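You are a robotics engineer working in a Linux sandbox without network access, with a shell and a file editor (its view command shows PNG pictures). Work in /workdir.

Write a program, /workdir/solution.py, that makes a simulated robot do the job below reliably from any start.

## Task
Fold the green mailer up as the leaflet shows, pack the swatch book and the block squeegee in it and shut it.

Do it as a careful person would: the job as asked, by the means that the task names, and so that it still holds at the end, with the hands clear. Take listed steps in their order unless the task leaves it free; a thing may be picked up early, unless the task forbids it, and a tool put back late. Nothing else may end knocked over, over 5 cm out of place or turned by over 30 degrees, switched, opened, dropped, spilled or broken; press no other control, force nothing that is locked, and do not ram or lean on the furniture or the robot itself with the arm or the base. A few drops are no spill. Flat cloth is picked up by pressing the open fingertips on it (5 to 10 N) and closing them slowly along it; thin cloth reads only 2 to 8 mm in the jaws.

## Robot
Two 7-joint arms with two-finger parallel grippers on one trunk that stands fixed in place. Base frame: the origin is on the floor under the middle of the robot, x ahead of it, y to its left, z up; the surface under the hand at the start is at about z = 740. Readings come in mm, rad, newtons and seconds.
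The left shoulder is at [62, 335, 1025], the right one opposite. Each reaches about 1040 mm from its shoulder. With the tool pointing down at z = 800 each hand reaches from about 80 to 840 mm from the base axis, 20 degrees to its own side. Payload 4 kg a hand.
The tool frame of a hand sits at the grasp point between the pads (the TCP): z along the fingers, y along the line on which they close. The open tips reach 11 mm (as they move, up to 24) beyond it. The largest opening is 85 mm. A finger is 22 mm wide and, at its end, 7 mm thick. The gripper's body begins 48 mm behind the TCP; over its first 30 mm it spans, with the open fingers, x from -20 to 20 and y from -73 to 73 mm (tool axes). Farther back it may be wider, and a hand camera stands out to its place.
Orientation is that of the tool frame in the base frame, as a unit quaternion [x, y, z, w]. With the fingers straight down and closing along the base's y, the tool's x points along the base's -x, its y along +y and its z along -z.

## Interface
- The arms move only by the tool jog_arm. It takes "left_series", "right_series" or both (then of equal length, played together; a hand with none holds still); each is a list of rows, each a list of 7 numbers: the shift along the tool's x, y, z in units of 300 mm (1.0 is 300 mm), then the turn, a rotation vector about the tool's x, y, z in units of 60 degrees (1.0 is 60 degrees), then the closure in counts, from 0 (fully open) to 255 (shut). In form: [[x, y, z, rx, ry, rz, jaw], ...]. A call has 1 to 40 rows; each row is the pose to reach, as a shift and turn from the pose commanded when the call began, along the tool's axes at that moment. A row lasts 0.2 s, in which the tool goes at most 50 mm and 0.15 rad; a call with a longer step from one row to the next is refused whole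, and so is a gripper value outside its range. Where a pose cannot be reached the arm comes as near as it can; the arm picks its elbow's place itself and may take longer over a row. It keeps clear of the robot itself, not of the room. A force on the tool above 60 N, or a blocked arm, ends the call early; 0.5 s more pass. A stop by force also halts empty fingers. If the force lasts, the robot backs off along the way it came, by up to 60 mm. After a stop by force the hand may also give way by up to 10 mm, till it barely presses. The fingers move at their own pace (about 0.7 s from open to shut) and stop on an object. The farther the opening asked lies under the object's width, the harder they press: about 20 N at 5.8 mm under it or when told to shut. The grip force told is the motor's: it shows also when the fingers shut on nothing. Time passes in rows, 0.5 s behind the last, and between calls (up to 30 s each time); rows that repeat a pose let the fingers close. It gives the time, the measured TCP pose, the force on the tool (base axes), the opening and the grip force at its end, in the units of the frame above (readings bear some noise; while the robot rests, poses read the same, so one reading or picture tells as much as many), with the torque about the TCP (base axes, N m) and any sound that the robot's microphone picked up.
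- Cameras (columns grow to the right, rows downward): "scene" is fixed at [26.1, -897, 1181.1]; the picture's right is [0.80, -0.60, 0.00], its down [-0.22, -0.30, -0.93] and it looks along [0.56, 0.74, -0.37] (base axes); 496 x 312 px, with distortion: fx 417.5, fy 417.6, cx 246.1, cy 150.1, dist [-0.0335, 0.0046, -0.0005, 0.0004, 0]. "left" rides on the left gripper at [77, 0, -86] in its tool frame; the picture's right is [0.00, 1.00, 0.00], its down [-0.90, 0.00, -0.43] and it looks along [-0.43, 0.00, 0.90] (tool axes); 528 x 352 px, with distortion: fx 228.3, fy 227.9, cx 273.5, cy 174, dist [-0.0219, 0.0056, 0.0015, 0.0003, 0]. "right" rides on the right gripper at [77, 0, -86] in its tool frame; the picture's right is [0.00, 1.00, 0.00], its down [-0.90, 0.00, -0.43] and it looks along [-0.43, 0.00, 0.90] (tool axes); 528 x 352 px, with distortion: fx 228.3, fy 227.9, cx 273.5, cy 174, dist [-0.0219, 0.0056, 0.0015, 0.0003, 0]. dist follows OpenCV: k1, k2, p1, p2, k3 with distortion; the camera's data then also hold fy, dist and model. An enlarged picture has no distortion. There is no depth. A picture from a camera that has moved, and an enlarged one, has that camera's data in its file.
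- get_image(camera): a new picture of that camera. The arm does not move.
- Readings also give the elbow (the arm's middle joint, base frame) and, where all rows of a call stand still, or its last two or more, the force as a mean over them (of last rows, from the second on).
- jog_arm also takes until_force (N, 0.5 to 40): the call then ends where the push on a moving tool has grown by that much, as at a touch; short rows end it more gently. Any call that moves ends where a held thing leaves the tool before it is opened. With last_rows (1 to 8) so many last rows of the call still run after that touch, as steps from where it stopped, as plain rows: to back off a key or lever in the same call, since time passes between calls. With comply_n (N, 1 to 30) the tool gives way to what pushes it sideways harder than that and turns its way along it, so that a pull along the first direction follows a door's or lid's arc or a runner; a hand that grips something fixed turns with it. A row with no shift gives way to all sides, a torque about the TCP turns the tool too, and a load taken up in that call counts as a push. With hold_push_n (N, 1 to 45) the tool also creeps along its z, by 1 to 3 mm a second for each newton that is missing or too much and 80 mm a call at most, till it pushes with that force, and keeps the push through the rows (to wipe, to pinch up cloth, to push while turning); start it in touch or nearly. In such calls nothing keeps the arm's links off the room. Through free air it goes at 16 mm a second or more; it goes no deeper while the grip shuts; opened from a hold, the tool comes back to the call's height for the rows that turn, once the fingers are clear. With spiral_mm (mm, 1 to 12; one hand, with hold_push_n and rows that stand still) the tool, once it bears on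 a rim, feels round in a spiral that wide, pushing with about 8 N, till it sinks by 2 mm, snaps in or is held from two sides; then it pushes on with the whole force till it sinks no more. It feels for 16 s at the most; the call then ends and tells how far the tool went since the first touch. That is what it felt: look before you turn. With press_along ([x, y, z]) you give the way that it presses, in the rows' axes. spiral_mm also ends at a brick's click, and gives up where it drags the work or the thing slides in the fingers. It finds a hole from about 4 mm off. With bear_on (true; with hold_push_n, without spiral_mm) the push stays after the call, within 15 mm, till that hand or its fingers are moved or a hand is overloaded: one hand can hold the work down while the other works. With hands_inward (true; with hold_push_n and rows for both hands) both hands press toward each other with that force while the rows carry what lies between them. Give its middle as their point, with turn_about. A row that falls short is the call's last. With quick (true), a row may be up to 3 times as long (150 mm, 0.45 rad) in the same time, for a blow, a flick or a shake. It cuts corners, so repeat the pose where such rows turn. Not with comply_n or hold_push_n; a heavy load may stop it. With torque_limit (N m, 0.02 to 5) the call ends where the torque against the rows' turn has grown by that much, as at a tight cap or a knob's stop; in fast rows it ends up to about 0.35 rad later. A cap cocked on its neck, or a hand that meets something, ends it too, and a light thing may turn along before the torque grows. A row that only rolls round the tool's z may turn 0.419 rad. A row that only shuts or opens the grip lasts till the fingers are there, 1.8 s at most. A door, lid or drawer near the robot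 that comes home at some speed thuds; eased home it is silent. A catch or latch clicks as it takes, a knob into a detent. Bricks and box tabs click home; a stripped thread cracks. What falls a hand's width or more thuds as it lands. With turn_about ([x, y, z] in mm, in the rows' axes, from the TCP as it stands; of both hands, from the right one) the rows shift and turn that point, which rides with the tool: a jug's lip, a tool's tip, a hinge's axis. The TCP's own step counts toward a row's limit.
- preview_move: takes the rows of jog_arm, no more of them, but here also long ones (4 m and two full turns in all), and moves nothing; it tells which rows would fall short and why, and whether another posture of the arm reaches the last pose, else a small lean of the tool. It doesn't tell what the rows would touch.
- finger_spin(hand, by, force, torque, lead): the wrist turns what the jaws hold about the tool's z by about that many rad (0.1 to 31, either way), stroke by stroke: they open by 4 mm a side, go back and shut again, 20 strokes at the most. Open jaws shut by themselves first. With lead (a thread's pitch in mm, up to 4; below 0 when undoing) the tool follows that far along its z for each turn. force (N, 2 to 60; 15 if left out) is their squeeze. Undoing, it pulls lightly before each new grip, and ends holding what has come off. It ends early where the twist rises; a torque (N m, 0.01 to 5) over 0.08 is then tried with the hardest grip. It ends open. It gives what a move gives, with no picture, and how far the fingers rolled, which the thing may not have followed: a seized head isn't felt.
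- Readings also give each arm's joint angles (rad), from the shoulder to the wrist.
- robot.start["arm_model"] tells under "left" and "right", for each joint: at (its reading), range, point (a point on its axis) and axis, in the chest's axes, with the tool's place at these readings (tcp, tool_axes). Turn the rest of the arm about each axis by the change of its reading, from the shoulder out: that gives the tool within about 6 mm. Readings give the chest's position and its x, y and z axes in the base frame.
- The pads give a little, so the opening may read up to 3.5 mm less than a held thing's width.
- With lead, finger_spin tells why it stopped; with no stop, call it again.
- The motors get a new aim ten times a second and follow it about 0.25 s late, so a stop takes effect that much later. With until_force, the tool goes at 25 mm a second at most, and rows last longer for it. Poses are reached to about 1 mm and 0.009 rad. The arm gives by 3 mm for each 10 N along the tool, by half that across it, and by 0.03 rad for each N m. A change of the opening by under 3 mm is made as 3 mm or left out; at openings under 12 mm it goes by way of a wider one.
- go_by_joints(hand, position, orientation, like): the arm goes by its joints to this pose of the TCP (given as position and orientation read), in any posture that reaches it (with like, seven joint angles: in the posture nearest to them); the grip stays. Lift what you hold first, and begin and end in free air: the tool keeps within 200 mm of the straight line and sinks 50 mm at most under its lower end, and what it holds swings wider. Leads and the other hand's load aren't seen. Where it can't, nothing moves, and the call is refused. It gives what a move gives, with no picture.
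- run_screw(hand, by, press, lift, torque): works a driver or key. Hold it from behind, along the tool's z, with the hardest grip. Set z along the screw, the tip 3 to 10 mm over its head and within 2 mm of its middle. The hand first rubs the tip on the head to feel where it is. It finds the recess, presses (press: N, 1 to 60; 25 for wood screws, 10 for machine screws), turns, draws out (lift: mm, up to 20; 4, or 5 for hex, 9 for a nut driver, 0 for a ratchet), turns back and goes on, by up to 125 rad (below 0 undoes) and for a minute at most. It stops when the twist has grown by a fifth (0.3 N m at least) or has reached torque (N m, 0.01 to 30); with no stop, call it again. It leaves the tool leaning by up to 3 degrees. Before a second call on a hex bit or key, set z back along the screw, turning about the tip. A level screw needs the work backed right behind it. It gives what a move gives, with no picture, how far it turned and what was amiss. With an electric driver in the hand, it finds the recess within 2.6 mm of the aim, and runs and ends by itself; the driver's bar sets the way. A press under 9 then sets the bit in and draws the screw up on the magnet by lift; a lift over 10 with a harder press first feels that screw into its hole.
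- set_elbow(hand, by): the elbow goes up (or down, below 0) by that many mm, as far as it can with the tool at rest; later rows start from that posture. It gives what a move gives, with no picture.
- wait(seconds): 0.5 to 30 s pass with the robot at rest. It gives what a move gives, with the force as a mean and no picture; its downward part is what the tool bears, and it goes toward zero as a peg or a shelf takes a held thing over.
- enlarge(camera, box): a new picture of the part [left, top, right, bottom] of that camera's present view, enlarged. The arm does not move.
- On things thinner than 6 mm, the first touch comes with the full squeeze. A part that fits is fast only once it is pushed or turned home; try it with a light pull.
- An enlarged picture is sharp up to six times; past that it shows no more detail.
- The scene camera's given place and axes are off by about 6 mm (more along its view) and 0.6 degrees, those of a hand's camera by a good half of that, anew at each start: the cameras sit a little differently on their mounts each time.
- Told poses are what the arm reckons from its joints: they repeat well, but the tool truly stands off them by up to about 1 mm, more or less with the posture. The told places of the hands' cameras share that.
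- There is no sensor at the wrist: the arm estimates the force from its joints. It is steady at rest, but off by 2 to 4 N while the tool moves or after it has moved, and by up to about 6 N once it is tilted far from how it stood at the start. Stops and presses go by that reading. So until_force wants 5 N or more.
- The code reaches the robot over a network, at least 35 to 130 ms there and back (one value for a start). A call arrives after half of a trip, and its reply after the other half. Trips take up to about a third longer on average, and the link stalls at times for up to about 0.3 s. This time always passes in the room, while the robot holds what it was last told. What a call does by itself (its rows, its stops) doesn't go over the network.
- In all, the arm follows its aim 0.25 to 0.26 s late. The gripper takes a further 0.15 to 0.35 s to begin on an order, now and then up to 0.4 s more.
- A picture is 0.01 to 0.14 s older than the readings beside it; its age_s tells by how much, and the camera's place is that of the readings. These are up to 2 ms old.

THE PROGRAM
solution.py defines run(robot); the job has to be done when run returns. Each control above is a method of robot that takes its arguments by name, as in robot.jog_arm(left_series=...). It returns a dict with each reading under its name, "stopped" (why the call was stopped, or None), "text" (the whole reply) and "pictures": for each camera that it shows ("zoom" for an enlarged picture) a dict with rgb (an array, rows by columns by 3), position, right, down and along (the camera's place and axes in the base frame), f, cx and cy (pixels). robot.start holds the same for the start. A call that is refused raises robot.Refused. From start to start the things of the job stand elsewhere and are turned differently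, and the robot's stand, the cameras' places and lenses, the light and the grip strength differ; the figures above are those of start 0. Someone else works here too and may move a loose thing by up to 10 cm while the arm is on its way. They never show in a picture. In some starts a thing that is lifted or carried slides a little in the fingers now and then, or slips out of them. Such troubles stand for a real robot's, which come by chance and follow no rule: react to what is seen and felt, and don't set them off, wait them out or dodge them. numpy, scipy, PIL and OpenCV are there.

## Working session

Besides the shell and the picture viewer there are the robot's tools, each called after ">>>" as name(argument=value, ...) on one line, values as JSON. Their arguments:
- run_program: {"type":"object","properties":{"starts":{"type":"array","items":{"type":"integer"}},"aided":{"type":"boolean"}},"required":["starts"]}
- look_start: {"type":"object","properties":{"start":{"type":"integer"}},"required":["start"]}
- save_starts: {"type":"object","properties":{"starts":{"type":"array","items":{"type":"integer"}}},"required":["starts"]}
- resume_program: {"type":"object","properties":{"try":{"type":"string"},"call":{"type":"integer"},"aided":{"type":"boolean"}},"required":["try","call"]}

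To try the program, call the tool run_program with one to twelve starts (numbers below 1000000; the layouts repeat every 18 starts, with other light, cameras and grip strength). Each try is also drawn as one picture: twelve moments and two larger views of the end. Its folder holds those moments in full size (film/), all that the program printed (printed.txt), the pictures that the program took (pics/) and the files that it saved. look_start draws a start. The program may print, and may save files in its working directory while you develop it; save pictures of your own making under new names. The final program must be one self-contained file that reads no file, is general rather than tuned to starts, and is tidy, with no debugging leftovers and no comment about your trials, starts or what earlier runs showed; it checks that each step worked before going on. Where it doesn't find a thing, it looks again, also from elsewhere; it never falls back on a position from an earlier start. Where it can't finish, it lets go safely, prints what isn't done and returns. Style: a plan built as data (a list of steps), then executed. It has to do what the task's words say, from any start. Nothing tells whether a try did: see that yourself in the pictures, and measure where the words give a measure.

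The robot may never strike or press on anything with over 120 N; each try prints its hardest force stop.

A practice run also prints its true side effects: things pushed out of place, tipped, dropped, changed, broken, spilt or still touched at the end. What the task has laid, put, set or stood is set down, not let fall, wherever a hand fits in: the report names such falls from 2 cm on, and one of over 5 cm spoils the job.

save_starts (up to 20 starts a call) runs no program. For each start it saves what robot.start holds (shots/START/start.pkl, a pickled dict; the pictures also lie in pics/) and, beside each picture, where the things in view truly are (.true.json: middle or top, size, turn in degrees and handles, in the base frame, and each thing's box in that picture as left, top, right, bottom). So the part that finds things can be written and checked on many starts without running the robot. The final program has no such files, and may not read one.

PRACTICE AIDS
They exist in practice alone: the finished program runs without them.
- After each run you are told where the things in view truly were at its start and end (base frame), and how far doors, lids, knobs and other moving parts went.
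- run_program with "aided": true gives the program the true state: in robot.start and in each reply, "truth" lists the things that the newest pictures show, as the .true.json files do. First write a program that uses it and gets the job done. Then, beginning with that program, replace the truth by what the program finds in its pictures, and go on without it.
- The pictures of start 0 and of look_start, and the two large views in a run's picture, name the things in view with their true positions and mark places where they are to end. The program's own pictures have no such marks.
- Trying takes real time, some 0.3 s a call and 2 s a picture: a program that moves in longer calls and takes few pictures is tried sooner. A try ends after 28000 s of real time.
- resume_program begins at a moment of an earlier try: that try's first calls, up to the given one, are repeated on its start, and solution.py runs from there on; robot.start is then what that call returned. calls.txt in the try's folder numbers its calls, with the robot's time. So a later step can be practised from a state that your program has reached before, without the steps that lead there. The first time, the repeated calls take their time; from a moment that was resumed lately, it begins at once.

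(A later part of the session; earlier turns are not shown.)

```bash
cd /workdir; ls; ls dev
```

```text
__pycache__
dev
geo.py
pics
runs
shots
solution.py
start0
summ.py
e1.py
e2.py
e3.py
e4.py
e5.py
e6.py
e7.py
lib.py
mk.sh
model.py
mont.py
orth.py
r.py
t1.py
t2.py
t3.py
```

```bash
cd /workdir/dev; cat lib.py; echo ------; cat e4.py; echo ------; cat e6.py
```

```text
import numpy as np, cv2, time, json, re
from scipy.spatial.transform import Rotation as Rot
np.set_printoptions(precision=1,suppress=True,linewidth=200)
def rot(axis,deg):
    a=np.array(axis,float); return Rot.from_rotvec(a/np.linalg.norm(a)*np.radians(deg)).as_matrix()
X,Y,Z=np.eye(3)
DOWN=np.diag([-1.,1,-1])
def V(*a): return np.array(a,float)
def reach(jaw):
    w=42.7*(1-jaw/255.)
    return 11+np.sqrt(57.5**2-(w-5.7)**2)-44
class Bot:
    def __init__(s,robot):
        s.r=robot; s.last=robot.start; s.cmd={}; s.n=0
        for h in ('left','right'):
            s.cmd[h]=[*s.meas(h), 255*(1-min(1,s.last[h+'_gripper_width']/85.))]
            if s.cmd[h][2]>245: s.cmd[h][2]=255
    def meas(s,h):
        return np.array(s.last[h+'_position'],float),Rot.from_quat(s.last[h+'_orientation']).as_matrix()
    def force(s,h): return np.array(s.last[h+'_wrist_force'])
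    def sync(s,h): s.cmd[h][:2]=s.meas(h)
    def rows(s,keys,v=200,w=0.7):
        cur={h:list(s.cmd[h]) for h in s.cmd}; out=[]
        for k in keys:
            n=1
            for h,g in k.items():
                if h=='n': n=max(n,g); continue
                if h=='v': continue
                n=max(n,np.linalg.norm(g[0]-cur[h][0])/(k.get('v',v)*.2),Rot.from_matrix(cur[h][1].T@g[1]).magnitude()/(w*.2))
            n=int(np.ceil(n-1e-6))
            for i in range(1,n+1):
                row={}
                for h in cur:
                    if h in k:
                        g=k[h]; t=i/n
                        row[h]=[cur[h][0]+(g[0]-cur[h][0])*t,cur[h][1]@Rot.from_rotvec(Rot.from_matrix(cur[h][1].T@g[1]).as_rotvec()*t).as_matrix(),g[2] if len(g)>2 and g[2] is not None else cur[h][2]]
                    else: row[h]=cur[h]
                out.append(row)
            cur=out[-1]
        return out
    def series(s,rows,hands):
        a={}
        for h in hands:
            p0,R0,_=s.cmd[h]
            a[h+'_series']=[[*map(float,R0.T@(r[h][0]-p0)/300),*map(float,Rot.from_matrix(R0.T@r[h][1]).as_rotvec()/np.radians(60)),float(r[h][2])] for r in rows]
        return a
    def go(s,*keys,v=200,w=0.7,**kw):
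        hands=[h for h in s.cmd if any(h in k for k in keys)]
        rows=s.rows(keys,v,w)
        while rows:
            n=min(40,len(rows))
            for i in range(n):
                if any(Rot.from_matrix(s.cmd[h][1].T@rows[i][h][1]).magnitude()>2.8 for h in hands): n=i;break
            part,rows=rows[:n],rows[n:]
            s.last=s.r.jog_arm(**s.series(part,hands),**kw); s.n+=1
            for h in hands: s.cmd[h]=list(part[-1][h])
            if ' hand out of reach' in s.last['text']:
                print('  SHORT',s.extra())
                for h in hands: s.sync(h)
            if s.last['stopped'] or 'hold_push_n' in kw:
                for h in hands: s.sync(h)
                if s.last['stopped']:
                    print('  stopped:',s.last['stopped'][:70])
                    if 'left the tool' in s.last['stopped']:
                        k=int(re.search(r'row (\d+)',s.last['stopped']).group(1))
                        rem=part[max(0,k-1):]+rows
                        rows=s.rows([{h:rem[0][h] for h in hands}],v,w)+rem[1:]
                        continue
                    break
        return s.last
    def extra(s):
        return [l for l in s.last['text'].split('\n') if not l.startswith(('left_','right_','chest','clock')) and 'joints allow' not in l]
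    def show(s,tag=''):
        o=f"[{s.n}] {tag} t={s.last['clock']}"
        for h in s.cmd:
            p,R=s.meas(h); o+=f" | {h[0]} p{p} e{p-s.cmd[h][0]} a{np.degrees(Rot.from_matrix(R.T@s.cmd[h][1]).magnitude()):.1f} F{s.force(h)} w{s.last[h+'_gripper_width']}"
        print(o,*s.extra())
    def truth(s,r=None):
        return {t['name'].replace('green mailer ',''):t for t in (r or s.last).get('truth',[])}
    def angles(s,r=None):
        T=s.truth(r); o=' '.join(''.join(w[0] for w in n.split())+f"={t['now']:.0f}" for n,t in sorted(T.items()) if 'now' in t and abs(t['now'])>.6)
        if 'green mailer' in T: o+=f"  box {T['green mailer']['centre']} {T['green mailer']['yaw']} tilt {T['green mailer']['tilt']}"
        return o
    def zoom(s,P,half=200,cam='scene'):
        c=s.r.start['pictures'].get(cam) if not hasattr(s,'scene') else s.scene
        if c is None: c=s.scene=s.r.get_image(camera='scene')['pictures']['scene']; s.n+=1
        d=P-c['position']; z=d@c['along']; u=c['cx']+c['f']*(d@c['right'])/z; v=c['cy']+c['f']*(d@c['down'])/z; k=half*c['f']/z
        r=s.r.enlarge(camera=cam,box=[int(max(0,u-k)),int(max(0,v-k*.63)),int(min(496,u+k)),int(min(312,v+k*.63))]); s.n+=1
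        return r

def frame(b):
    T=b.truth(b.r.start if 'green mailer' not in b.truth() else None)
    c=V(*T['green mailer']['centre']); c[2]=740; return c,rot(Z,T['green mailer']['yaw'])
def tip(P,R,jaw=255,off=(0,0)):
    return (P-R@V(off[0],off[1],reach(jaw)),R,jaw)
def ori(lean_az,lean,cam_az):
    return rot(Z,lean_az)@rot(Y,lean)@rot(Z,cam_az-lean_az+180)@DOWN
class Fr:
    def __init__(s,b,c,yaw): s.b=b; s.set(c,yaw)
    def set(s,c,yaw): s.c=V(c[0],c[1],740); s.M=rot(Z,yaw); s.yaw=yaw
    def W(s,u,v,z): return s.c+s.M@V(u,v,z)
    def tip(s,P,R,jaw=255,off=(0,0)): return tip(s.W(*P),s.M@R,jaw,off)
    def low(s,P,R,jaw=255):
        "pose whose lowest tip edge is at P"
        off=[-11*np.clip(R[2,0]*20,-1,1),-(5.5 if jaw==255 else 0)*np.clip(R[2,1]*20,-1,1)]
        return s.tip(P,R,jaw,off)
    def snap(s,tag,P=(0,0,50),half=190,h=None):
        b=s.b; ex=b.extra(); r=b.zoom(s.W(*P),half); print(b.n,tag,*[f"{k[0]}F{s.M.T@b.force(k)} e{s.M.T@(b.meas(k)[0]-b.cmd[k][0])}" for k in ([h] if h else [])],b.angles(r),*ex)
        return b.truth(r)
cs=lambda a:(np.cos(np.radians(a)),np.sin(np.radians(a)))
def J(w): return 255*(1-w/85.)
def servo(b,h,pose,n=2,tol=1.2,cap=14):
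    p=pose[0].copy()
    for i in range(n):
        e=pose[0]-b.meas(h)[0]
        if np.linalg.norm(e)<tol: break
        p=p+e; d=p-pose[0]; p=pose[0]+d*min(1,cap/np.linalg.norm(d))
        b.go({h:(p,pose[1],pose[2])},{'n':1},v=40)
def resync(b,*hs):
    for i in range(2): b.last=b.r.jog_arm(**{h+'_series':[[0,0,-.05,0,0,0,float(b.cmd[h][2])]]*2 for h in hs}); b.n+=1
    for h in hs: b.sync(h)
------
def move_item(b,h,name,to,yaw_to):
    t=b.truth(b.r.start)[name]; c=V(*t['centre'])
    b.go({h:(V(c[0],c[1],860),DOWN,0)}); t=b.truth(b.r.get_image(camera=h))[name]; b.n+=1; print(c,t['centre']); c=V(*t['centre']); yw=(t['yaw']+90)%180-90
    R=rot(Z,yw)@DOWN; R2=rot(Z,yaw_to)@DOWN; j=J(t['size'][1])
    P=lambda c,z,R,jaw:(tip(V(c[0],c[1],740+z),R,j)[0],R,jaw)
    b.go({h:P(c,90,R,0)},{h:P(c,3,R,0)}); b.go({h:P(c,3,R,255)},{'n':3}); print('item',b.last[h+'_gripper_width'])
    b.go({h:P(c,60,R,255)},{h:P(to,60,R2,255)},{h:P(to,3.5,R2,255)}); b.go({h:P(to,3.5,R2,0)},{'n':3},{h:P(to,200,R2,0)})
def stageA(b,f,F='right',B='left'):
    def edge_lift(h,u,hinge,L,s,top):
        R=ori(0,0,180)
        def arc(a,r): c,n=cs(a); return f.tip((u,hinge+s*(r*c+5.5),r*n-(a==0)),R)
        b.go({h:arc(0,L-8)},{'n':1},v=40)
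        b.go(*[{h:arc(a,L-8+a*.04)} for a in range(4,top+1,4)])
        b.go({h:arc(top,L+15)},{h:arc(top*.6,L+30)})
    RV=ori(0,0,180)
    HB=lambda v,z: f.low((25,v,z),ori(90,45,-90),0)
    b.go({F:f.tip((25,-130,120),RV),B:HB(28,120)})
    b.go({F:f.tip((25,-130,10),RV),B:HB(28,10)})
    b.go({F:f.tip((25,-130,-1),RV),B:HB(28,-11)},{'n':1})
    edge_lift(F,25,-56.5,60,-1,68)
    RW=ori(-90,40,180)
    def warc(a,r,s,R,u):
        c,n=cs(a); o=np.clip((a-115)/25,0,1)*2-1
        return f.tip((u,s*(56.5+r*c+2*n),1.5+r*n-2*c),R,255,(0,s*o*5.5))
    b.go({F:f.low((25,-135,25),RW)},{F:f.low((25,-120,5),RW)},{F:f.low((25,-105,8),RW)})
    def press(h,s,R,u):
        p=warc(150,48,s,R,u)
        for d in (8,15):
            b.go({h:(p[0]-Z*d,p[1],p[2])},{'n':8},v=30); f.snap(f'press{d}',h=h)
    b.go(*[{F:warc(a,48,-1,RW,25)} for a in range(38,151,8)]); press(F,-1,RW,25)
    b.go(*[{F:warc(a,48,-1,RW,25)} for a in range(150,60,-10)],{F:f.tip((25,-110,90),RW)})
    HF=lambda v,z: f.low((0,v,z),ori(-90,35,90),0)
    b.go({B:HB(28,100)}); b.go({B:f.tip((0,295,120),RV),F:HF(-60,130)})
    b.go({B:f.tip((0,295,10),RV),F:HF(170,90)},{F:HF(170,10)})
    b.go({B:f.tip((0,295,-1),RV),F:HF(170,-11)},{'n':1})
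    edge_lift(B,0,227.2,54,1,68)
    def chain(bw,l,ph,jaw=255,rho=30,ext=0):
        H=V(0,56.5,1.5)+61.2*V(0,*cs(bw))+(109.5+ext)*V(0,*cs(bw+l))
        return f.tip(H+rho*V(0,*cs(ph)),ori(90,90-ph,180),jaw)
    HS=lambda z: f.tip((-190,0,z),ori(180,8,180),0)
    b.go({F:HF(170,110)},{F:HS(110),B:chain(0,0,40,J(36),75)},{F:HS(10)},{F:HS(-8)},{B:chain(0,0,40,J(36))},{'n':1})
    b.go({B:chain(0,0,40)},{'n':4}); f.snap('pinched',(0,150,50),h=B)
    b.go(*[{B:chain(a,8,min(100,38+a*.62))} for a in range(4,121,8)],{'n':2}); f.snap('up',(0,100,80),230,h=B)
    b.go(*[{B:chain(a,0,min(100,38+a*.62))} for a in range(116,58,-8)],{B:chain(58,0,72)})
    b.go({B:chain(58,0,72,J(30))},{'n':3},{B:chain(58,0,72,J(30),75)});f.snap('released',(0,50,80),230,h=B)
    RW=ori(90,42,180)
    b.go({B:f.low((-20,250,190),RW)},{B:f.low((-20,190,30),RW)},{B:warc(40,48,1,RW,-20)})
    b.go(*[{B:warc(a,48,1,RW,-20)} for a in range(46,151,8)]); press(B,1,RW,-20)
    b.go(*[{B:warc(a,48,1,RW,-20)} for a in range(150,60,-10)],{B:f.tip((-20,150,60),RW)},{B:f.tip((-20,200,260),RW)}); f.snap('back done',(0,50,80),230)
    b.go({B:(V(480,400,1000),DOWN,255)})
def hold(f,s,z): return f.tip((s*190,0,z),ori(90-90*s,8,90+90*s),0)
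def turn(b,f,h,s,c2,yaw2):
    P=lambda z:hold(f,s,z)
    c,y=f.c.copy(),f.yaw; ks=[{h:P(-4)}]
    for t in np.linspace(0,1,19)[1:]:
        f.set(c[:2]+(V(*c2)-c[:2])*t,y+(yaw2-y)*t); ks.append({h:P(-4)})
    b.go(*ks,{'n':1}); f.snap('turned',h=h)
    b.go({h:P(150)}); f.snap('free')
def refit(b,f):
    T=b.truth(b.zoom(f.W(0,0,50))); t=T['green mailer']; f.set(t['centre'],f.yaw+(t['yaw']-f.yaw+90)%180-90); return T
def ear(b,f,h,s,t,a):
    O=V(s*89.9,t*56.5,1.5)
    def P(o,n,W=48,a=83):
        eh=V(0,t*cs(a)[0],cs(a)[1]); en=V(0,-t*cs(a)[1],cs(a)[0])
        return f.tip(O+s*X*o+en*(n-W/2)+eh*32,rot(X,-t*(90-a))@ori(90-90*s,70,90+90*s),J(W))
    b.go({h:P(75,-48)},{h:P(32,-48)},*[{h:P(*k),'v':100} for k in ((32,-10),(31,8),(24,18),(14,25),(3,27),(-10,26),(-22,24))])
    b.go({h:P(-22,4.5,9,90)},{'n':5}); w=b.last[h+'_gripper_width']
    b.go({h:P(-22,14,15,90)},{'n':1},{h:P(-20,23,24,90)},{'n':1},{h:P(-5,24,24,90)},{h:P(20,24,24,90),'v':60},{h:P(75,24,24,90)}); f.snap(f'ear done {w}',(s*50,0,40),150)
def ears(b,f,s,T):
    h,o=('right','left') if s>0 else ('left','right')
    b.go({h:f.tip((s*230,-40,170),ori(90-90*s,0,-90),J(48)),o:f.tip((-s*230,-40,170),ori(90-90*s,0,-90),0)})
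    b.go({h:f.tip((s*200,-60,120),ori(90-90*s,50,90+90*s),J(48)),o:hold(f,-s,100)}); b.go({o:hold(f,-s,10)},{o:hold(f,-s,-8)})
    ear(b,f,h,s,-1,T['front wall']['now']); ear(b,f,h,s,1,T['back wall']['now'])
    b.go({h:f.tip((s*230,0,150),ori(90-90*s,50,90+90*s),J(48))})
------
HAND={1:'right',-1:'left'}
def wallgrip(f,s,hh=30,jaw=255,lean=32,roll=0,a=89):
    R=rot(X,90-a)@ori(90-90*s,lean,90+90*s); P=V(s*38,-56.5-30*cs(a)[0],31.5)-R[:,2]*(hh-30)
    Q=rot(Y,s*roll); O=V(s*93.3,0,0); return f.tip(O+Q@(P-O),Q@R,jaw)
def take(b,f,s,lean=32):
    h=HAND[s]; b.go({h:wallgrip(f,s,120,J(30),lean)},{h:wallgrip(f,s,30,J(30),lean)}); b.go({h:wallgrip(f,s,30,255,lean)},{'n':3})
def drop(b,f,s,lean=32):
    h=HAND[s]; b.go({h:wallgrip(f,s,30,J(30),lean)},{'n':2},{h:wallgrip(f,s,130,J(30),lean)},{h:f.tip((s*230,-50,130),ori(90-90*s,45,90+90*s),J(48))})
def pinch_turn(b,f,s,c2,yaw2):
    h=HAND[s]; b.go({h:f.tip((-150*s,-60,140),ori(0,0,90+90*s),J(30))}); take(b,f,s,0)
    c,y=f.c.copy(),f.yaw; ks=[]
    for t in np.linspace(0,1,19)[1:]:
        f.set(c[:2]+(V(*c2)-c[:2])*t,y+(yaw2-y)*t); ks.append({h:wallgrip(f,s,lean=0)})
    b.go(*ks,{'n':1}); f.snap('turned')
def ears(b,f,s):
    h=HAND[s]
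    b.go({h:f.tip((s*230,-50,130),ori(90-90*s,45,90+90*s),J(48))})
    ear(b,f,h,s,-1,0); ear(b,f,h,s,1,0)
    b.go({h:f.tip((s*230,-20,150),ori(90-90*s,45,90+90*s),J(48))})
def side(b,f,s):
    az=90-90*s; h=HAND[s]; o=HAND[-s]
    def T(r,z,lean,jaw=255,off=0): return f.tip((s*(r+off*cs(lean)[0]),0,z-off*cs(lean)[1]),ori(az,lean,-90),jaw)
    def Bt(r,z,lean,W): return T(r,z,lean,J(W),-W/2)
    C=(s*90,0,40)
    b.go({h:T(250,100,45)},{h:T(240,8,48),o:wallgrip(f,-s,roll=6)},{'n':1}); f.snap('rolled',C,200,h=o)
    b.go({h:T(205,8,48)},{h:T(200,20,48),o:wallgrip(f,-s)},{h:T(185,45,50)},{h:T(165,66,55)},{'n':1}); f.snap('under',C,150,h=h)
    for ks in ([(175,38,55,42),(160,40,55,42),(136,50,55,42)],[(115,52,55,42),(104,50,55,42),(96,45,55,42)],[(96,44,40,42),(96,43,25,42)],[(95.5,40,10,42),(95.5,36,0,42)],[(95.5,32,0,36),(95.5,28,0,30)],[(95.5,25,0,25),(95.5,24,0,20)],[(95.5,24,0,15),(95,24,0,10)]):
        b.go(*[k for x in ks for k in ({h:Bt(*x)},{'n':1})],v=100); f.snap(str(ks[-1]),C,150,h=h)
    b.go({h:T(90,24,0)},{'n':3}); f.snap('squeezed',C,150,h=h); print(b.last[h+'_gripper_width'])
    b.go({h:T(86,24,0,J(30))},{'n':3},{h:T(86,100,0,J(30))}); f.snap('free',C,150,h=h)
```

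```bash
cd /workdir/dev; cat e7.py; echo ------; cat r.py; echo -----; cat mk.sh; echo ------; cat model.py
```

```text
def side(b,f,s):
    az=90-90*s; h=HAND[s]; o=HAND[-s]
    def T(r,z,lean,jaw=255,off=0): return f.tip((s*(r+off*cs(lean)[0]),0,z-off*cs(lean)[1]),ori(az,lean,-90),jaw)
    def Bt(r,z,lean,W): return T(r,z,lean,J(W),-W/2)
    C=(s*90,0,40)
    b.go({h:T(250,100,45)},{h:T(240,8,48),o:wallgrip(f,-s,roll=6)},{'n':1})
    b.go({h:T(205,8,48)},{h:T(200,20,48),o:wallgrip(f,-s)},{h:T(185,45,50)},{h:T(165,66,55)},{'n':1}); f.snap('under',C,150,h=h)
    ks=[(175,38,55,42),(160,40,55,42),(136,50,55,42),(115,52,55,42),(104,50,55,42),(96,45,55,42),(96,44,40,42),(96,43,25,42),(95.5,40,10,42),(95.5,36,0,42)]
    b.go(*[k for x in ks for k in ({h:Bt(*x)},{'n':1})],v=100); f.snap('rolled',C,150,h=h)
    ks=[(95.5,32,0,36),(95.5,28,0,30),(95.5,25,0,25),(95.5,24,0,20),(96,24,-2,16.5),(97,24,-4,13),(98,24,-5,13)]
    b.go(*[k for x in ks for k in ({h:Bt(*x)},{'n':1})],{'n':2},v=100); f.snap('squeezed',C,150,h=h)
    b.go({h:T(88,24,0,J(26))},{'n':3},{h:T(88,78,0,J(26))}); b.go({h:T(86,72,0)},{'n':3},{h:T(86,52,0),'v':40},{'n':3}); f.snap('pressed',C,150,h=h)
    b.go({h:T(86,110,0)})
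HINGE=V(0,58,62.7)
def lidax(a): c,n=cs(a); return V(0,c,n),V(0,-n,c)
def lidgrip(f,s,a,u=69,jaw=255):
    eh,en=lidax(a); return f.tip(HINGE+s*u*X+eh*62,rot(X,a-90)@ori(90-90*s,75,90+90*s),jaw)
def overfold(b,f,h,O,eo,en,R):
    P=lambda o,n,W=48: f.tip(O+eo*o+en*(n-W/2),R,J(W))
    b.go({h:P(75,-48)},{h:P(32,-48)},*[{h:P(*k),'v':100} for k in ((32,-10),(31,8),(24,18))])
    b.go(*[{h:P(*k),'v':100} for k in ((14,25),(3,27),(-10,26),(-22,24))])
    b.go({h:P(-22,4.5,9)},{'n':5}); w=b.last[h+'_gripper_width']
    b.go({h:P(-22,14,15)},{'n':1},{h:P(-20,23,24)},{'n':1},{h:P(-5,24,24)},{h:P(20,24,24),'v':60},{h:P(75,24,24)}); f.snap(f'folded {w}',(0,50,120),170)
def wing(b,f,s,a):
    eh,en=lidax(a); overfold(b,f,HAND[s],HINGE+s*82*X+eh*62,s*X,en,rot(X,a-90)@ori(90-90*s,75,90+90*s))
def flap(b,f,s,a):
    eh,en=lidax(a); overfold(b,f,HAND[s],HINGE+s*20*X+eh*109.5,eh,en,rot(X,a-90)@ori(90-90*s,0,90+90*s))
def takelid(b,f,s,a):
    h=HAND[s]; b.go({h:lidgrip(f,s,a,170,J(50))},{h:lidgrip(f,s,a,69,J(50))}); b.go({h:lidgrip(f,s,a)},{'n':3})
def swing(b,f,s,a0,a1): b.go(*[{HAND[s]:lidgrip(f,s,a)} for a in np.linspace(a0,a1,12)],{'n':2})
def droplid(b,f,s,a):
    h=HAND[s]; b.go({h:lidgrip(f,s,a,69,J(40))},{'n':2},{h:lidgrip(f,s,a,170,J(40))})
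def pack(b,f,s,name,w,z):
    h=HAND[s]; b.go({h:(V(480,-350*s,950),rot(Z,-45*s)@DOWN,0)}); t=b.truth(b.r.get_image(camera=h))[name]; b.n+=1
    c=V(*t['centre']); yw=t['yaw']%180-(180 if s>0 else 0); R=rot(Z,yw)@DOWN; R2=rot(Z,-90*s)@DOWN; j=J(w)
    P=lambda c,z,R,jaw:(tip(V(c[0],c[1],740+z),R,j)[0],R,jaw); to=f.W(0,1,0)
    b.go({h:P(c,90,R,0)},{h:P(c,6,R,0)}); b.go({h:P(c,6,R,255)},{'n':3}); w=b.last[h+'_gripper_width']; print('item',w)
    b.go({h:P(c,120,R,255)},{h:P(to,120,R2,255)},{h:P(to,z+6.5,R2,255),'v':80},{'n':1}); f.snap('in',h=h)
    b.go({h:P(to,z+6.5,R2,J(w+6.5))},{'n':3},{h:P(to,140,R2,J(w+6.5))},{h:f.tip((s*230,-50,160),ori(90-90*s,30,90+90*s),J(48))}); f.snap('packed')
def flap(b,f,s,a,top=172):
    eh,en=lidax(a); h=HAND[s]; O=HINGE+s*10*X+eh*109.5; R=ori(0,0,-90)
    def P(ph,r=42,back=0):
        c,n=cs(ph); return f.tip(O+eh*(r*c+1.5*n)+en*(r*n-1.5*c-11*np.clip((90-ph)/20,-1,1)-back),R)
    b.go({h:P(0,90,30)},{h:P(0,42,30)},*[{h:P(ph),'v':100} for ph in range(0,top+1,4)][::2],{h:P(top)},{'n':5}); f.snap('flap over',(0,50,120),170,h=h)
    b.go(*[{h:P(ph,46)} for ph in range(top,60,-12)],{h:P(50,90)}); f.snap('flap free',(0,50,120),170)
def fork(f,s,a,ph,d=25,lift=0,slack=0):
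    eh,en=lidax(a); ef,_=lidax(a+ph); K=HINGE+109.5*eh
    A=K[1]+(d*eh[1]/-eh[2] if a<170 else 99)+1.5/max(eh[2],.3); Bv=K[1]+d*ef[1]/-ef[2]-1.5/-ef[2]
    W=min(85,A-Bv+slack)
    return f.tip((0,Bv+W/2-slack/2,K[2]-d+lift),ori(0,0,90+90*s),J(W))
def fork(f,s,a,ph,d=25,Wmax=78,lift=0):
    eh,en=lidax(a); ef,_=lidax(a+ph); K=HINGE+109.5*eh
    A=K[1]+max(0,-d*eh[1]/eh[2])+1.5/eh[2]; Bv=K[1]+d*ef[1]/max(-ef[2],.01)-1.5/max(-ef[2],.01)
    W=min(Wmax,A-Bv)
    return f.tip((0,A-W/2,K[2]-d+lift),ori(0,0,90+90*s),J(W))
def backstop(f,s,back=0,up=0):
    az=-20 if s>0 else 200
    return f.tip((0,-58.5-11-back,38+up),ori(az,55,az-90*s))
HINGE=V(0,56.8,62.7)
def fork(f,s,a,ph,rA=30,rB=35,lift=0,wide=0,hi=100):
    eh,en=lidax(a); ef,nf=lidax(a+ph); K=HINGE+109.5*eh
    B=K+rB*ef-1.5*nf; A=K-rA*eh-1.5*en; g=np.degrees(np.arctan2(*(B-A)[:0:-1]))%360-90
    g2=np.clip(g,60,hi); up,fw=lidax(g2)
    if g>g2: A=A-eh*((A-B)@up)/(eh@up)
    W=min(84,(B-A)@fw+wide)
    return f.tip(A+fw*W/2+up*lift,rot(X,g2-90)@ori(0,0,90+90*s),J(W))
def backstop(f,s,back=0,up=0): return f.tip((0,-69-back,38+up),ori(90-102*s,55,-90-40*s))
def close(b,f,s):
    h=HAND[s]; o=HAND[-s]; C=(0,0,90)
    b.go({h:fork(f,s,64,68,lift=70,wide=30),o:backstop(f,-s,8,70)}); b.go({h:fork(f,s,64,68,wide=30),o:backstop(f,-s,8)},{o:backstop(f,-s)})
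    for ks in ([dict(a=a,ph=68,wide=30) for a in (75,85,95,105)],[dict(a=115,ph=68,wide=15),dict(a=122,ph=68,wide=5)],[dict(a=125+i*3,ph=78+i*8) for i in range(5)],[dict(a=a,ph=110) for a in (143,149,154)],[dict(a=158,ph=108,rB=32),dict(a=162,ph=104,rB=27)]):
        b.go(*[k for x in ks for k in ({h:fork(f,s,**x)},{'n':1})],v=80); f.snap(str(ks[-1]),C,150,h=h)
def fork(f,s,a,ph,rA=30,rB=35,lift=0,lo=88,hi=112):
    eh,en=lidax(a); ef,nf=lidax(a+ph); K=HINGE+109.5*eh
    B=K+rB*ef-1.5*nf; A=K-rA*eh-1.5*en; g=np.degrees(np.arctan2(*(B-A)[:0:-1]))%360-90
    g2=np.clip(g,lo,hi); up,fw=lidax(g2)
    A=A-eh*((A-B)@up)/(eh@up); W=(B-A)@fw
    return f.tip(A+fw*W/2+up*lift+X*s*15,rot(X,g2-90)@ori(0,0,90+90*s),J(W))
def hook(f,s,a,d=17,lift=0):
    eh,en=lidax(a); K=HINGE+109.5*eh
    return f.tip((s*15,K[1]+max(0,-d*eh[1]/eh[2])+1.5-42.5,K[2]-d+lift),ori(0,0,90+90*s),0)
def backstop(f,s,back=0,up=0): return f.tip((0,-69-back,36+up),ori(90-102*s,60,-90-40*s))
def closing(f,s): return [[hook(f,s,a) for a in (75,85,95,105,115,125,133,140)],[fork(f,s,140,p,rB=38) for p in (68,78,88,98)],[fork(f,s,a,p) for a,p in ((141,106),(144,112),(149,112))],[fork(f,s,154,112),fork(f,s,158,110,rB=33)],[fork(f,s,162,106,rB=28)]]
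def close(b,f,s):
    h=HAND[s]; o=HAND[-s]; C=(0,0,90)
    b.go({h:hook(f,s,62,lift=70),o:backstop(f,-s,8,70)}); b.go({h:hook(f,s,62),o:backstop(f,-s,8)},{o:backstop(f,-s)})
    for i,ks in enumerate(closing(f,s)):
        b.go(*[k for x in ks for k in ({h:x},{'n':1})],v=80); print(b.last[h+'_gripper_width'],85-b.cmd[h][2]/3,end=' '); f.snap(f'close{i}',C,150,h=h)
def fork(f,s,a,ph,rA=30,rB=35,lift=0,lo=72,hi=112):
    eh,en=lidax(a); ef,nf=lidax(a+ph); K=HINGE+109.5*eh
    B=K+rB*ef-1.5*nf; A=K-rA*eh-1.5*en; g=np.degrees(np.arctan2(*(B-A)[:0:-1]))%360-90
    g2=np.clip(g,lo,hi); up,fw=lidax(g2)
    A=A-eh*((A-B)@up)/(eh@up); W=(B-A)@fw
    return f.tip(A+fw*W/2+up*lift+X*s*10,rot(X,g2-90)@ori(0,0,90+90*s),J(W))
def hook(f,s,a,lift=0):
    eh,en=lidax(a); K=HINGE+109.5*eh; z=min(152,K[2]-17) if a>90 else 152
    return f.tip((s*10,K[1]+max(0,-(K[2]-z)*eh[1]/eh[2])+1.5-42.5,z+lift),ori(0,0,90+90*s),0)
def backstop(f,s,back=0,up=0,az=15,lean=58,cam=-105,u=10,z=36): return f.tip((s*u,-69.5-back,z+up),ori(90-(90+az)*s,lean,-90+(cam+90)*s))
CL=[(124,68),(125,78),(127,88),(130,98),(135,106),(142,112),(149,112),(154,112),(158,110,30,33),(162,106,30,28)]
def closing(f,s): return [[hook(f,s,a) for a in (75,85,95,105,115,124)],[fork(f,s,*x) for x in CL[:4]],[fork(f,s,*x) for x in CL[4:7]],[fork(f,s,*x) for x in CL[7:9]],[fork(f,s,*CL[9])]]
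def fork(f,s,a,ph,rA=20,rB=35,g=None,W=None,hi=115):
    eh,en=lidax(a); ef,nf=lidax(a+ph); K=HINGE+109.5*eh
    B=K+rB*ef-1.5*nf; A=K-rA*eh-1.5*en
    if g is None:
        g=min(hi,np.degrees(np.arctan2(*(B-A)[:0:-1]))%360-90); up,fw=lidax(g); A=A-eh*((A-B)@up)/(eh@up); W=(B-A)@fw
    up,fw=lidax(g)
    return f.tip(A+fw*W/2+X*s*10,rot(X,g-90)@ori(0,0,90+90*s),J(W))
CL=[(124,68),(125,78),(127,88),(130,98),(135,106),(142,112),(149,112),(154,112),(158,110,20,33),(162,106,20,28)]
def closing(f,s): return [[hook(f,s,a) for a in (75,85,95,105,112,118)],[fork(f,s,119,68,g=66,W=85),fork(f,s,120,68,g=66,W=50),fork(f,s,120,68,g=66,W=50),fork(f,s,121,68,g=66,W=50)],[fork(f,s,*x) for x in CL[:4]],[fork(f,s,*x) for x in CL[4:7]],[fork(f,s,*x) for x in CL[7:9]],[fork(f,s,*CL[9])]]
------
def run(robot):
    b=Bot(robot); f=Fr(b,(481,-16),-90); b.cmd['left'][2]=J(50); b.cmd['right'][2]=J(48)
    close(b,f,-1); h='left'; C=(0,0,90); R=ori(0,0,0); print('in',b.n)
    b.go({h:f.tip((-10,-28,78),R,J(66))},{h:f.tip((-10,-30,58),R,J(66))},{'n':2},v=40); f.snap('down',C,150,h=h)
    b.go({h:f.tip((0,-30,110),R,J(66))},{'n':4},v=40); T=f.snap('free',C,150,h=h)
-----
#!/bin/bash
cd /workdir/dev; cat "$@" > /workdir/solution.py; python3 -m py_compile /workdir/solution.py
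------
import numpy as np, cv2, pickle
from scipy.spatial.transform import Rotation as Rot
from lib import rot,X,Y,Z,DOWN,V,reach
from scipy.spatial import cKDTree
AM=pickle.load(open('/workdir/shots/0/start.pkl','rb'))['arm_model']
CH=V(0,0,1025)
def fk(h,q):
    m=AM[h]; R=np.eye(3); t=np.zeros(3); pts=[]; axs=[]
    for i in range(7):
        p=V(*m['point'][i]); a=V(*m['axis'][i]); pts.append(R@p+t+CH); axs.append(R@a)
        r=Rot.from_rotvec(a*(q[i]-m['at'][i])).as_matrix(); t=t+R@(p-r@p); R=R@r
    return R@V(*m['tcp'])+t+CH,R@np.array(m['tool_axes']).T,np.array(pts),np.array(axs)
def ik(h,p,R,q,it=40,free7=False):
    q=np.array(q); lim=np.array(AM[h]['range'])
    if free7: lim[6]=[-9,9]
    for k in range(it):
        P,Q,pts,ax=fk(h,q); e=np.r_[(p-P)/300,Rot.from_matrix(R@Q.T).as_rotvec()]
        J=np.vstack([np.cross(ax,P-pts).T/300,ax.T]); Ji=J.T@np.linalg.inv(J@J.T+1e-4*np.eye(6))
        g=np.cross(ax,pts[3]-pts)[:,2]*(np.arange(7)<3)/1500
        g+=np.clip(lim[:,0]+.25-q,0,9)*1.5-np.clip(q-lim[:,1]+.25,0,9)*1.5
        d=Ji@e+(np.eye(7)-Ji@J)@g*(k<it-4); d*=min(1,.3/np.abs(d).max()); q=np.clip(q+d,lim[:,0],lim[:,1])
    P,Q,pts,ax=fk(h,q)
    return q,np.linalg.norm(p-P)+300*Rot.from_matrix(R@Q.T).magnitude(),pts
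def boxpts(lo,hi,s=2.5):
    g=[np.linspace(a,b,max(2,int((b-a)/s)+2)) for a,b in zip(lo,hi)]; G=np.stack(np.meshgrid(*g,indexing='ij'),-1); m=np.ones(G.shape[:3],bool); m[1:-1,1:-1,1:-1]=0; return G[m]
def link(a,b,r,hx,s=3):
    a,b=V(*a),V(*b); L=np.linalg.norm(b-a); d=(b-a)/L; n=V(-d[1],d[0])
    B=boxpts((-hx,-r*.7,-r),(hx,L+r*.7,r),s); yz=a+B[:,1:2]*d+B[:,2:3]*n; return np.c_[B[:,0],yz]
def cyl(r,z0,z1,s=5):
    a=np.linspace(0,2*np.pi,int(2*np.pi*r/s)); z=np.linspace(z0,z1,int((z1-z0)/s)+2); A,Zz=np.meshgrid(a,z); return np.c_[r*np.cos(A.ravel()),r*np.sin(A.ravel()),Zz.ravel()]
_c={}
def grip(jaw):
    jaw=int(round(jaw/5)*5)
    if jaw in _c: return _c[jaw]
    w=42.7*(1-jaw/255); t=reach(jaw); an=np.arctan2(37,44)-np.arcsin((w-5.7)/57.5)
    cp=(30.6+31.5*np.cos(an)+4.1*np.sin(an),-83.5+31.5*np.sin(an)-4.1*np.cos(an))
    P={}
    f=np.vstack([boxpts((-11,w,t-37.5),(11,w+6,t),1.8),boxpts((-7.5,w+6,t-40),(7.5,w+12.5,t-7),2)])
    l=np.vstack([link((w+7.5,t-44),(w+25.5,t-51),6,13.5),link((13.2,-77.5),(w+7.5,t-44),6,19),link((30.6,-83.5),cp,6,13.5),link(cp,(w+25.5,t-51),6,13.5)])
    P['f+']=f;P['f-']=f*[1,-1,1];P['link']=np.vstack([l,l*[1,-1,1]])
    P['body']=np.vstack([boxpts((-15,-20,-85),(15,20,-48),4),boxpts((-30,-43,-100),(30,43,-80),4),cyl(37.5,-145,-90),boxpts((-59,-12,-125),(-34,12,-85),4)])
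    c=boxpts((-12,-12,-12),(12,12,12),3)@rot(Y,-25.4).T+V(81,0,-102)
    P['cam']=np.vstack([c,boxpts((36,-5,-125),(70,5,-105),4),boxpts((30,-45,-177),(75,45,-145),5)])
    P['wrist']=cyl(45,-350,-145,8)
    _c[jaw]=P; return P
def mir(p): return [(-a,b) for a,b in p][::-1]
EAR=[(89.9,59),(136,59),(140.5,63),(140.5,100),(117,113),(89.9,114.5)]
WING=[(82,119),(91,121),(100,126),(115,140),(131.5,165),(131.5,201),(82,218)]
PAN={'base':(None,None,None,[(-93.3,-56.5),(93.3,-56.5),(93.3,56.5),(-93.3,56.5)]),
 'fw':('base',(0,-56.5),-X,[(-89.9,-116.5),(89.9,-116.5),(89.9,-56.5),(-89.9,-56.5)]),
 'bw':('base',(0,56.5),X,[(-89.9,56.5),(89.9,56.5),(89.9,117.7),(-89.9,117.7)]),
 'l':('bw',(0,117.7),X,[(-82,117.7),(82,117.7),(82,227.2),(-82,227.2)]),
 'tf':('l',(0,227.2),X,[(-80,227.2),(80,227.2),(80,262),(74,275),(61,281),(-61,281),(-74,275),(-80,262)])}
for s,n in ((1,'r'),(-1,'l')):
    f=(lambda p:p) if s>0 else mir
    PAN[n+'fe']=('fw',(s*89.9,0),-s*Y,f([(a,-b) for a,b in EAR][::-1]))
    PAN[n+'be']=('bw',(s*89.9,0),-s*Y,f(EAR))
    PAN[n+'lw']=('l',(s*82,0),-s*Y,f(WING))
    PAN[n+'ow']=('base',(s*93.3,0),-s*Y,f([(93.3,-57),(154.3,-57),(154.3,57),(93.3,57)]))
    PAN[n+'wt']=(n+'ow',(s*154.3,0),-s*Y,f([(154.3,-54),(161.2,-54),(161.2,54),(154.3,54)]))
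    PAN[n+'iw']=(n+'wt',(s*161.2,0),-s*Y,f([(161.2,-53),(218.5,-50),(218.5,50),(161.2,53)]))
def panels(a):
    T={'base':(np.eye(3),V(0,0,1.5))}
    for n,(par,p,ax,poly) in PAN.items():
        if par is None: continue
        R,t=T[par]; r=rot(ax,a.get(n,0)); p=V(*p,0); T[n]=(R@r,t+R@(p-r@p))
    return T
def pdist(P,n,T):
    R,t=T[n]; q=(P-t)@R; poly=np.array(PAN[n][3]); e=np.roll(poly,-1,0)-poly; nr=np.c_[e[:,1],-e[:,0]]; nr/=np.linalg.norm(nr,axis=1)[:,None]
    d=(q[:,:2]@nr.T-(poly*nr).sum(1)).max(1); dz=np.abs(q[:,2])-1.5
    return np.hypot(np.maximum(d,0),np.maximum(dz,0))+np.minimum(np.maximum(d,dz),0)
def clear(pose,a,thr=6):
    p,R,j=pose; T=panels(a); o={}
    for k,G in grip(j).items():
        P=G@R.T+p
        if P[:,2].min()<thr: o[k+':table']=round(P[:,2].min(),1)
        for n in PAN:
            d=pdist(P,n,T).min()
            if d<thr: o[k+':'+n]=round(d,1)
    return {k:float(v) for k,v in o.items()}
def cloud(pose): return np.vstack(list(grip(pose[2]).values()))@pose[1].T+pose[0]
def hh(a,b): return cKDTree(cloud(a)[::3]).query(cloud(b)[::3])[0].min()
def draw(poses,a,az=-60,el=25,sc=1.1,size=(480,400),c=V(0,0,70)):
    R=(rot(Z,az+90)@rot(X,90-el)).T; T=panels(a); Ps=[];Cs=[]
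    for n in PAN:
        poly=np.array(PAN[n][3]); g=np.stack(np.meshgrid(np.arange(poly[:,0].min(),poly[:,0].max(),1.),np.arange(poly[:,1].min(),poly[:,1].max(),1.)),-1).reshape(-1,2)
        P=np.c_[g,g[:,0]*0]@T[n][0].T+T[n][1]; P=P[pdist(P,n,T)<=0]; Ps.append(P); s=.45+.55*abs(T[n][0][:,2]@V(.3,.5,.81)); Cs.append(np.tile(V(90,200,90)*s,(len(P),1)))
    for po in poses:
        for k,G in grip(po[2]).items():
            Ps.append(G@po[1].T+po[0]); Cs.append(np.tile({'f+':V(0,0,220),'f-':V(220,80,0),'cam':V(200,0,200),'link':V(60,60,60)}.get(k,V(130,130,130)),(len(G),1)))
    P=(np.vstack(Ps)-c)@R.T; C=np.vstack(Cs); o=np.argsort(P[:,2]); im=np.full((size[1],size[0],3),245,'uint8')
    u=(P[o,0]*sc+size[0]/2).astype(int); v=(size[1]/2-P[o,1]*sc).astype(int); m=(u>0)&(v>0)&(u<size[0]-2)&(v<size[1]-2)
    uu=(u[m][:,None]+[0,1,0,1]).ravel(); vv=(v[m][:,None]+[0,0,1,1]).ravel(); im[vv,uu]=np.repeat(C[o][m],4,0)
    return im
Q0={'left':V(-.3,.55,-.9,1.5,.45,1.35,2.5),'right':V(-.3,.55,-.9,1.5,.45,1.35,2.5)}
def path(h,poses,q=None):
    q=Q0[h] if q is None else q; p,R,_,_=fk(h,q); out=[]
    for P in poses:
        rv=Rot.from_matrix(R.T@P[1]).as_rotvec(); worst=0; n=int(max(np.linalg.norm(P[0]-p)/40,np.linalg.norm(rv)/.15))+1
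        for t in np.linspace(0,1,n+1)[1:]:
            q,e,pts=ik(h,p+(P[0]-p)*t,R@Rot.from_rotvec(rv*t).as_matrix(),q,it=14); worst=max(worst,e)
        p,R=P[:2]; lim=np.array(AM[h]['range']); m=np.minimum(q-lim[:,0],lim[:,1]-q); out.append(f'{worst:.0f}/j{m.argmin()+1}:{m.min():.2f}')
    return ' '.join(out)
```

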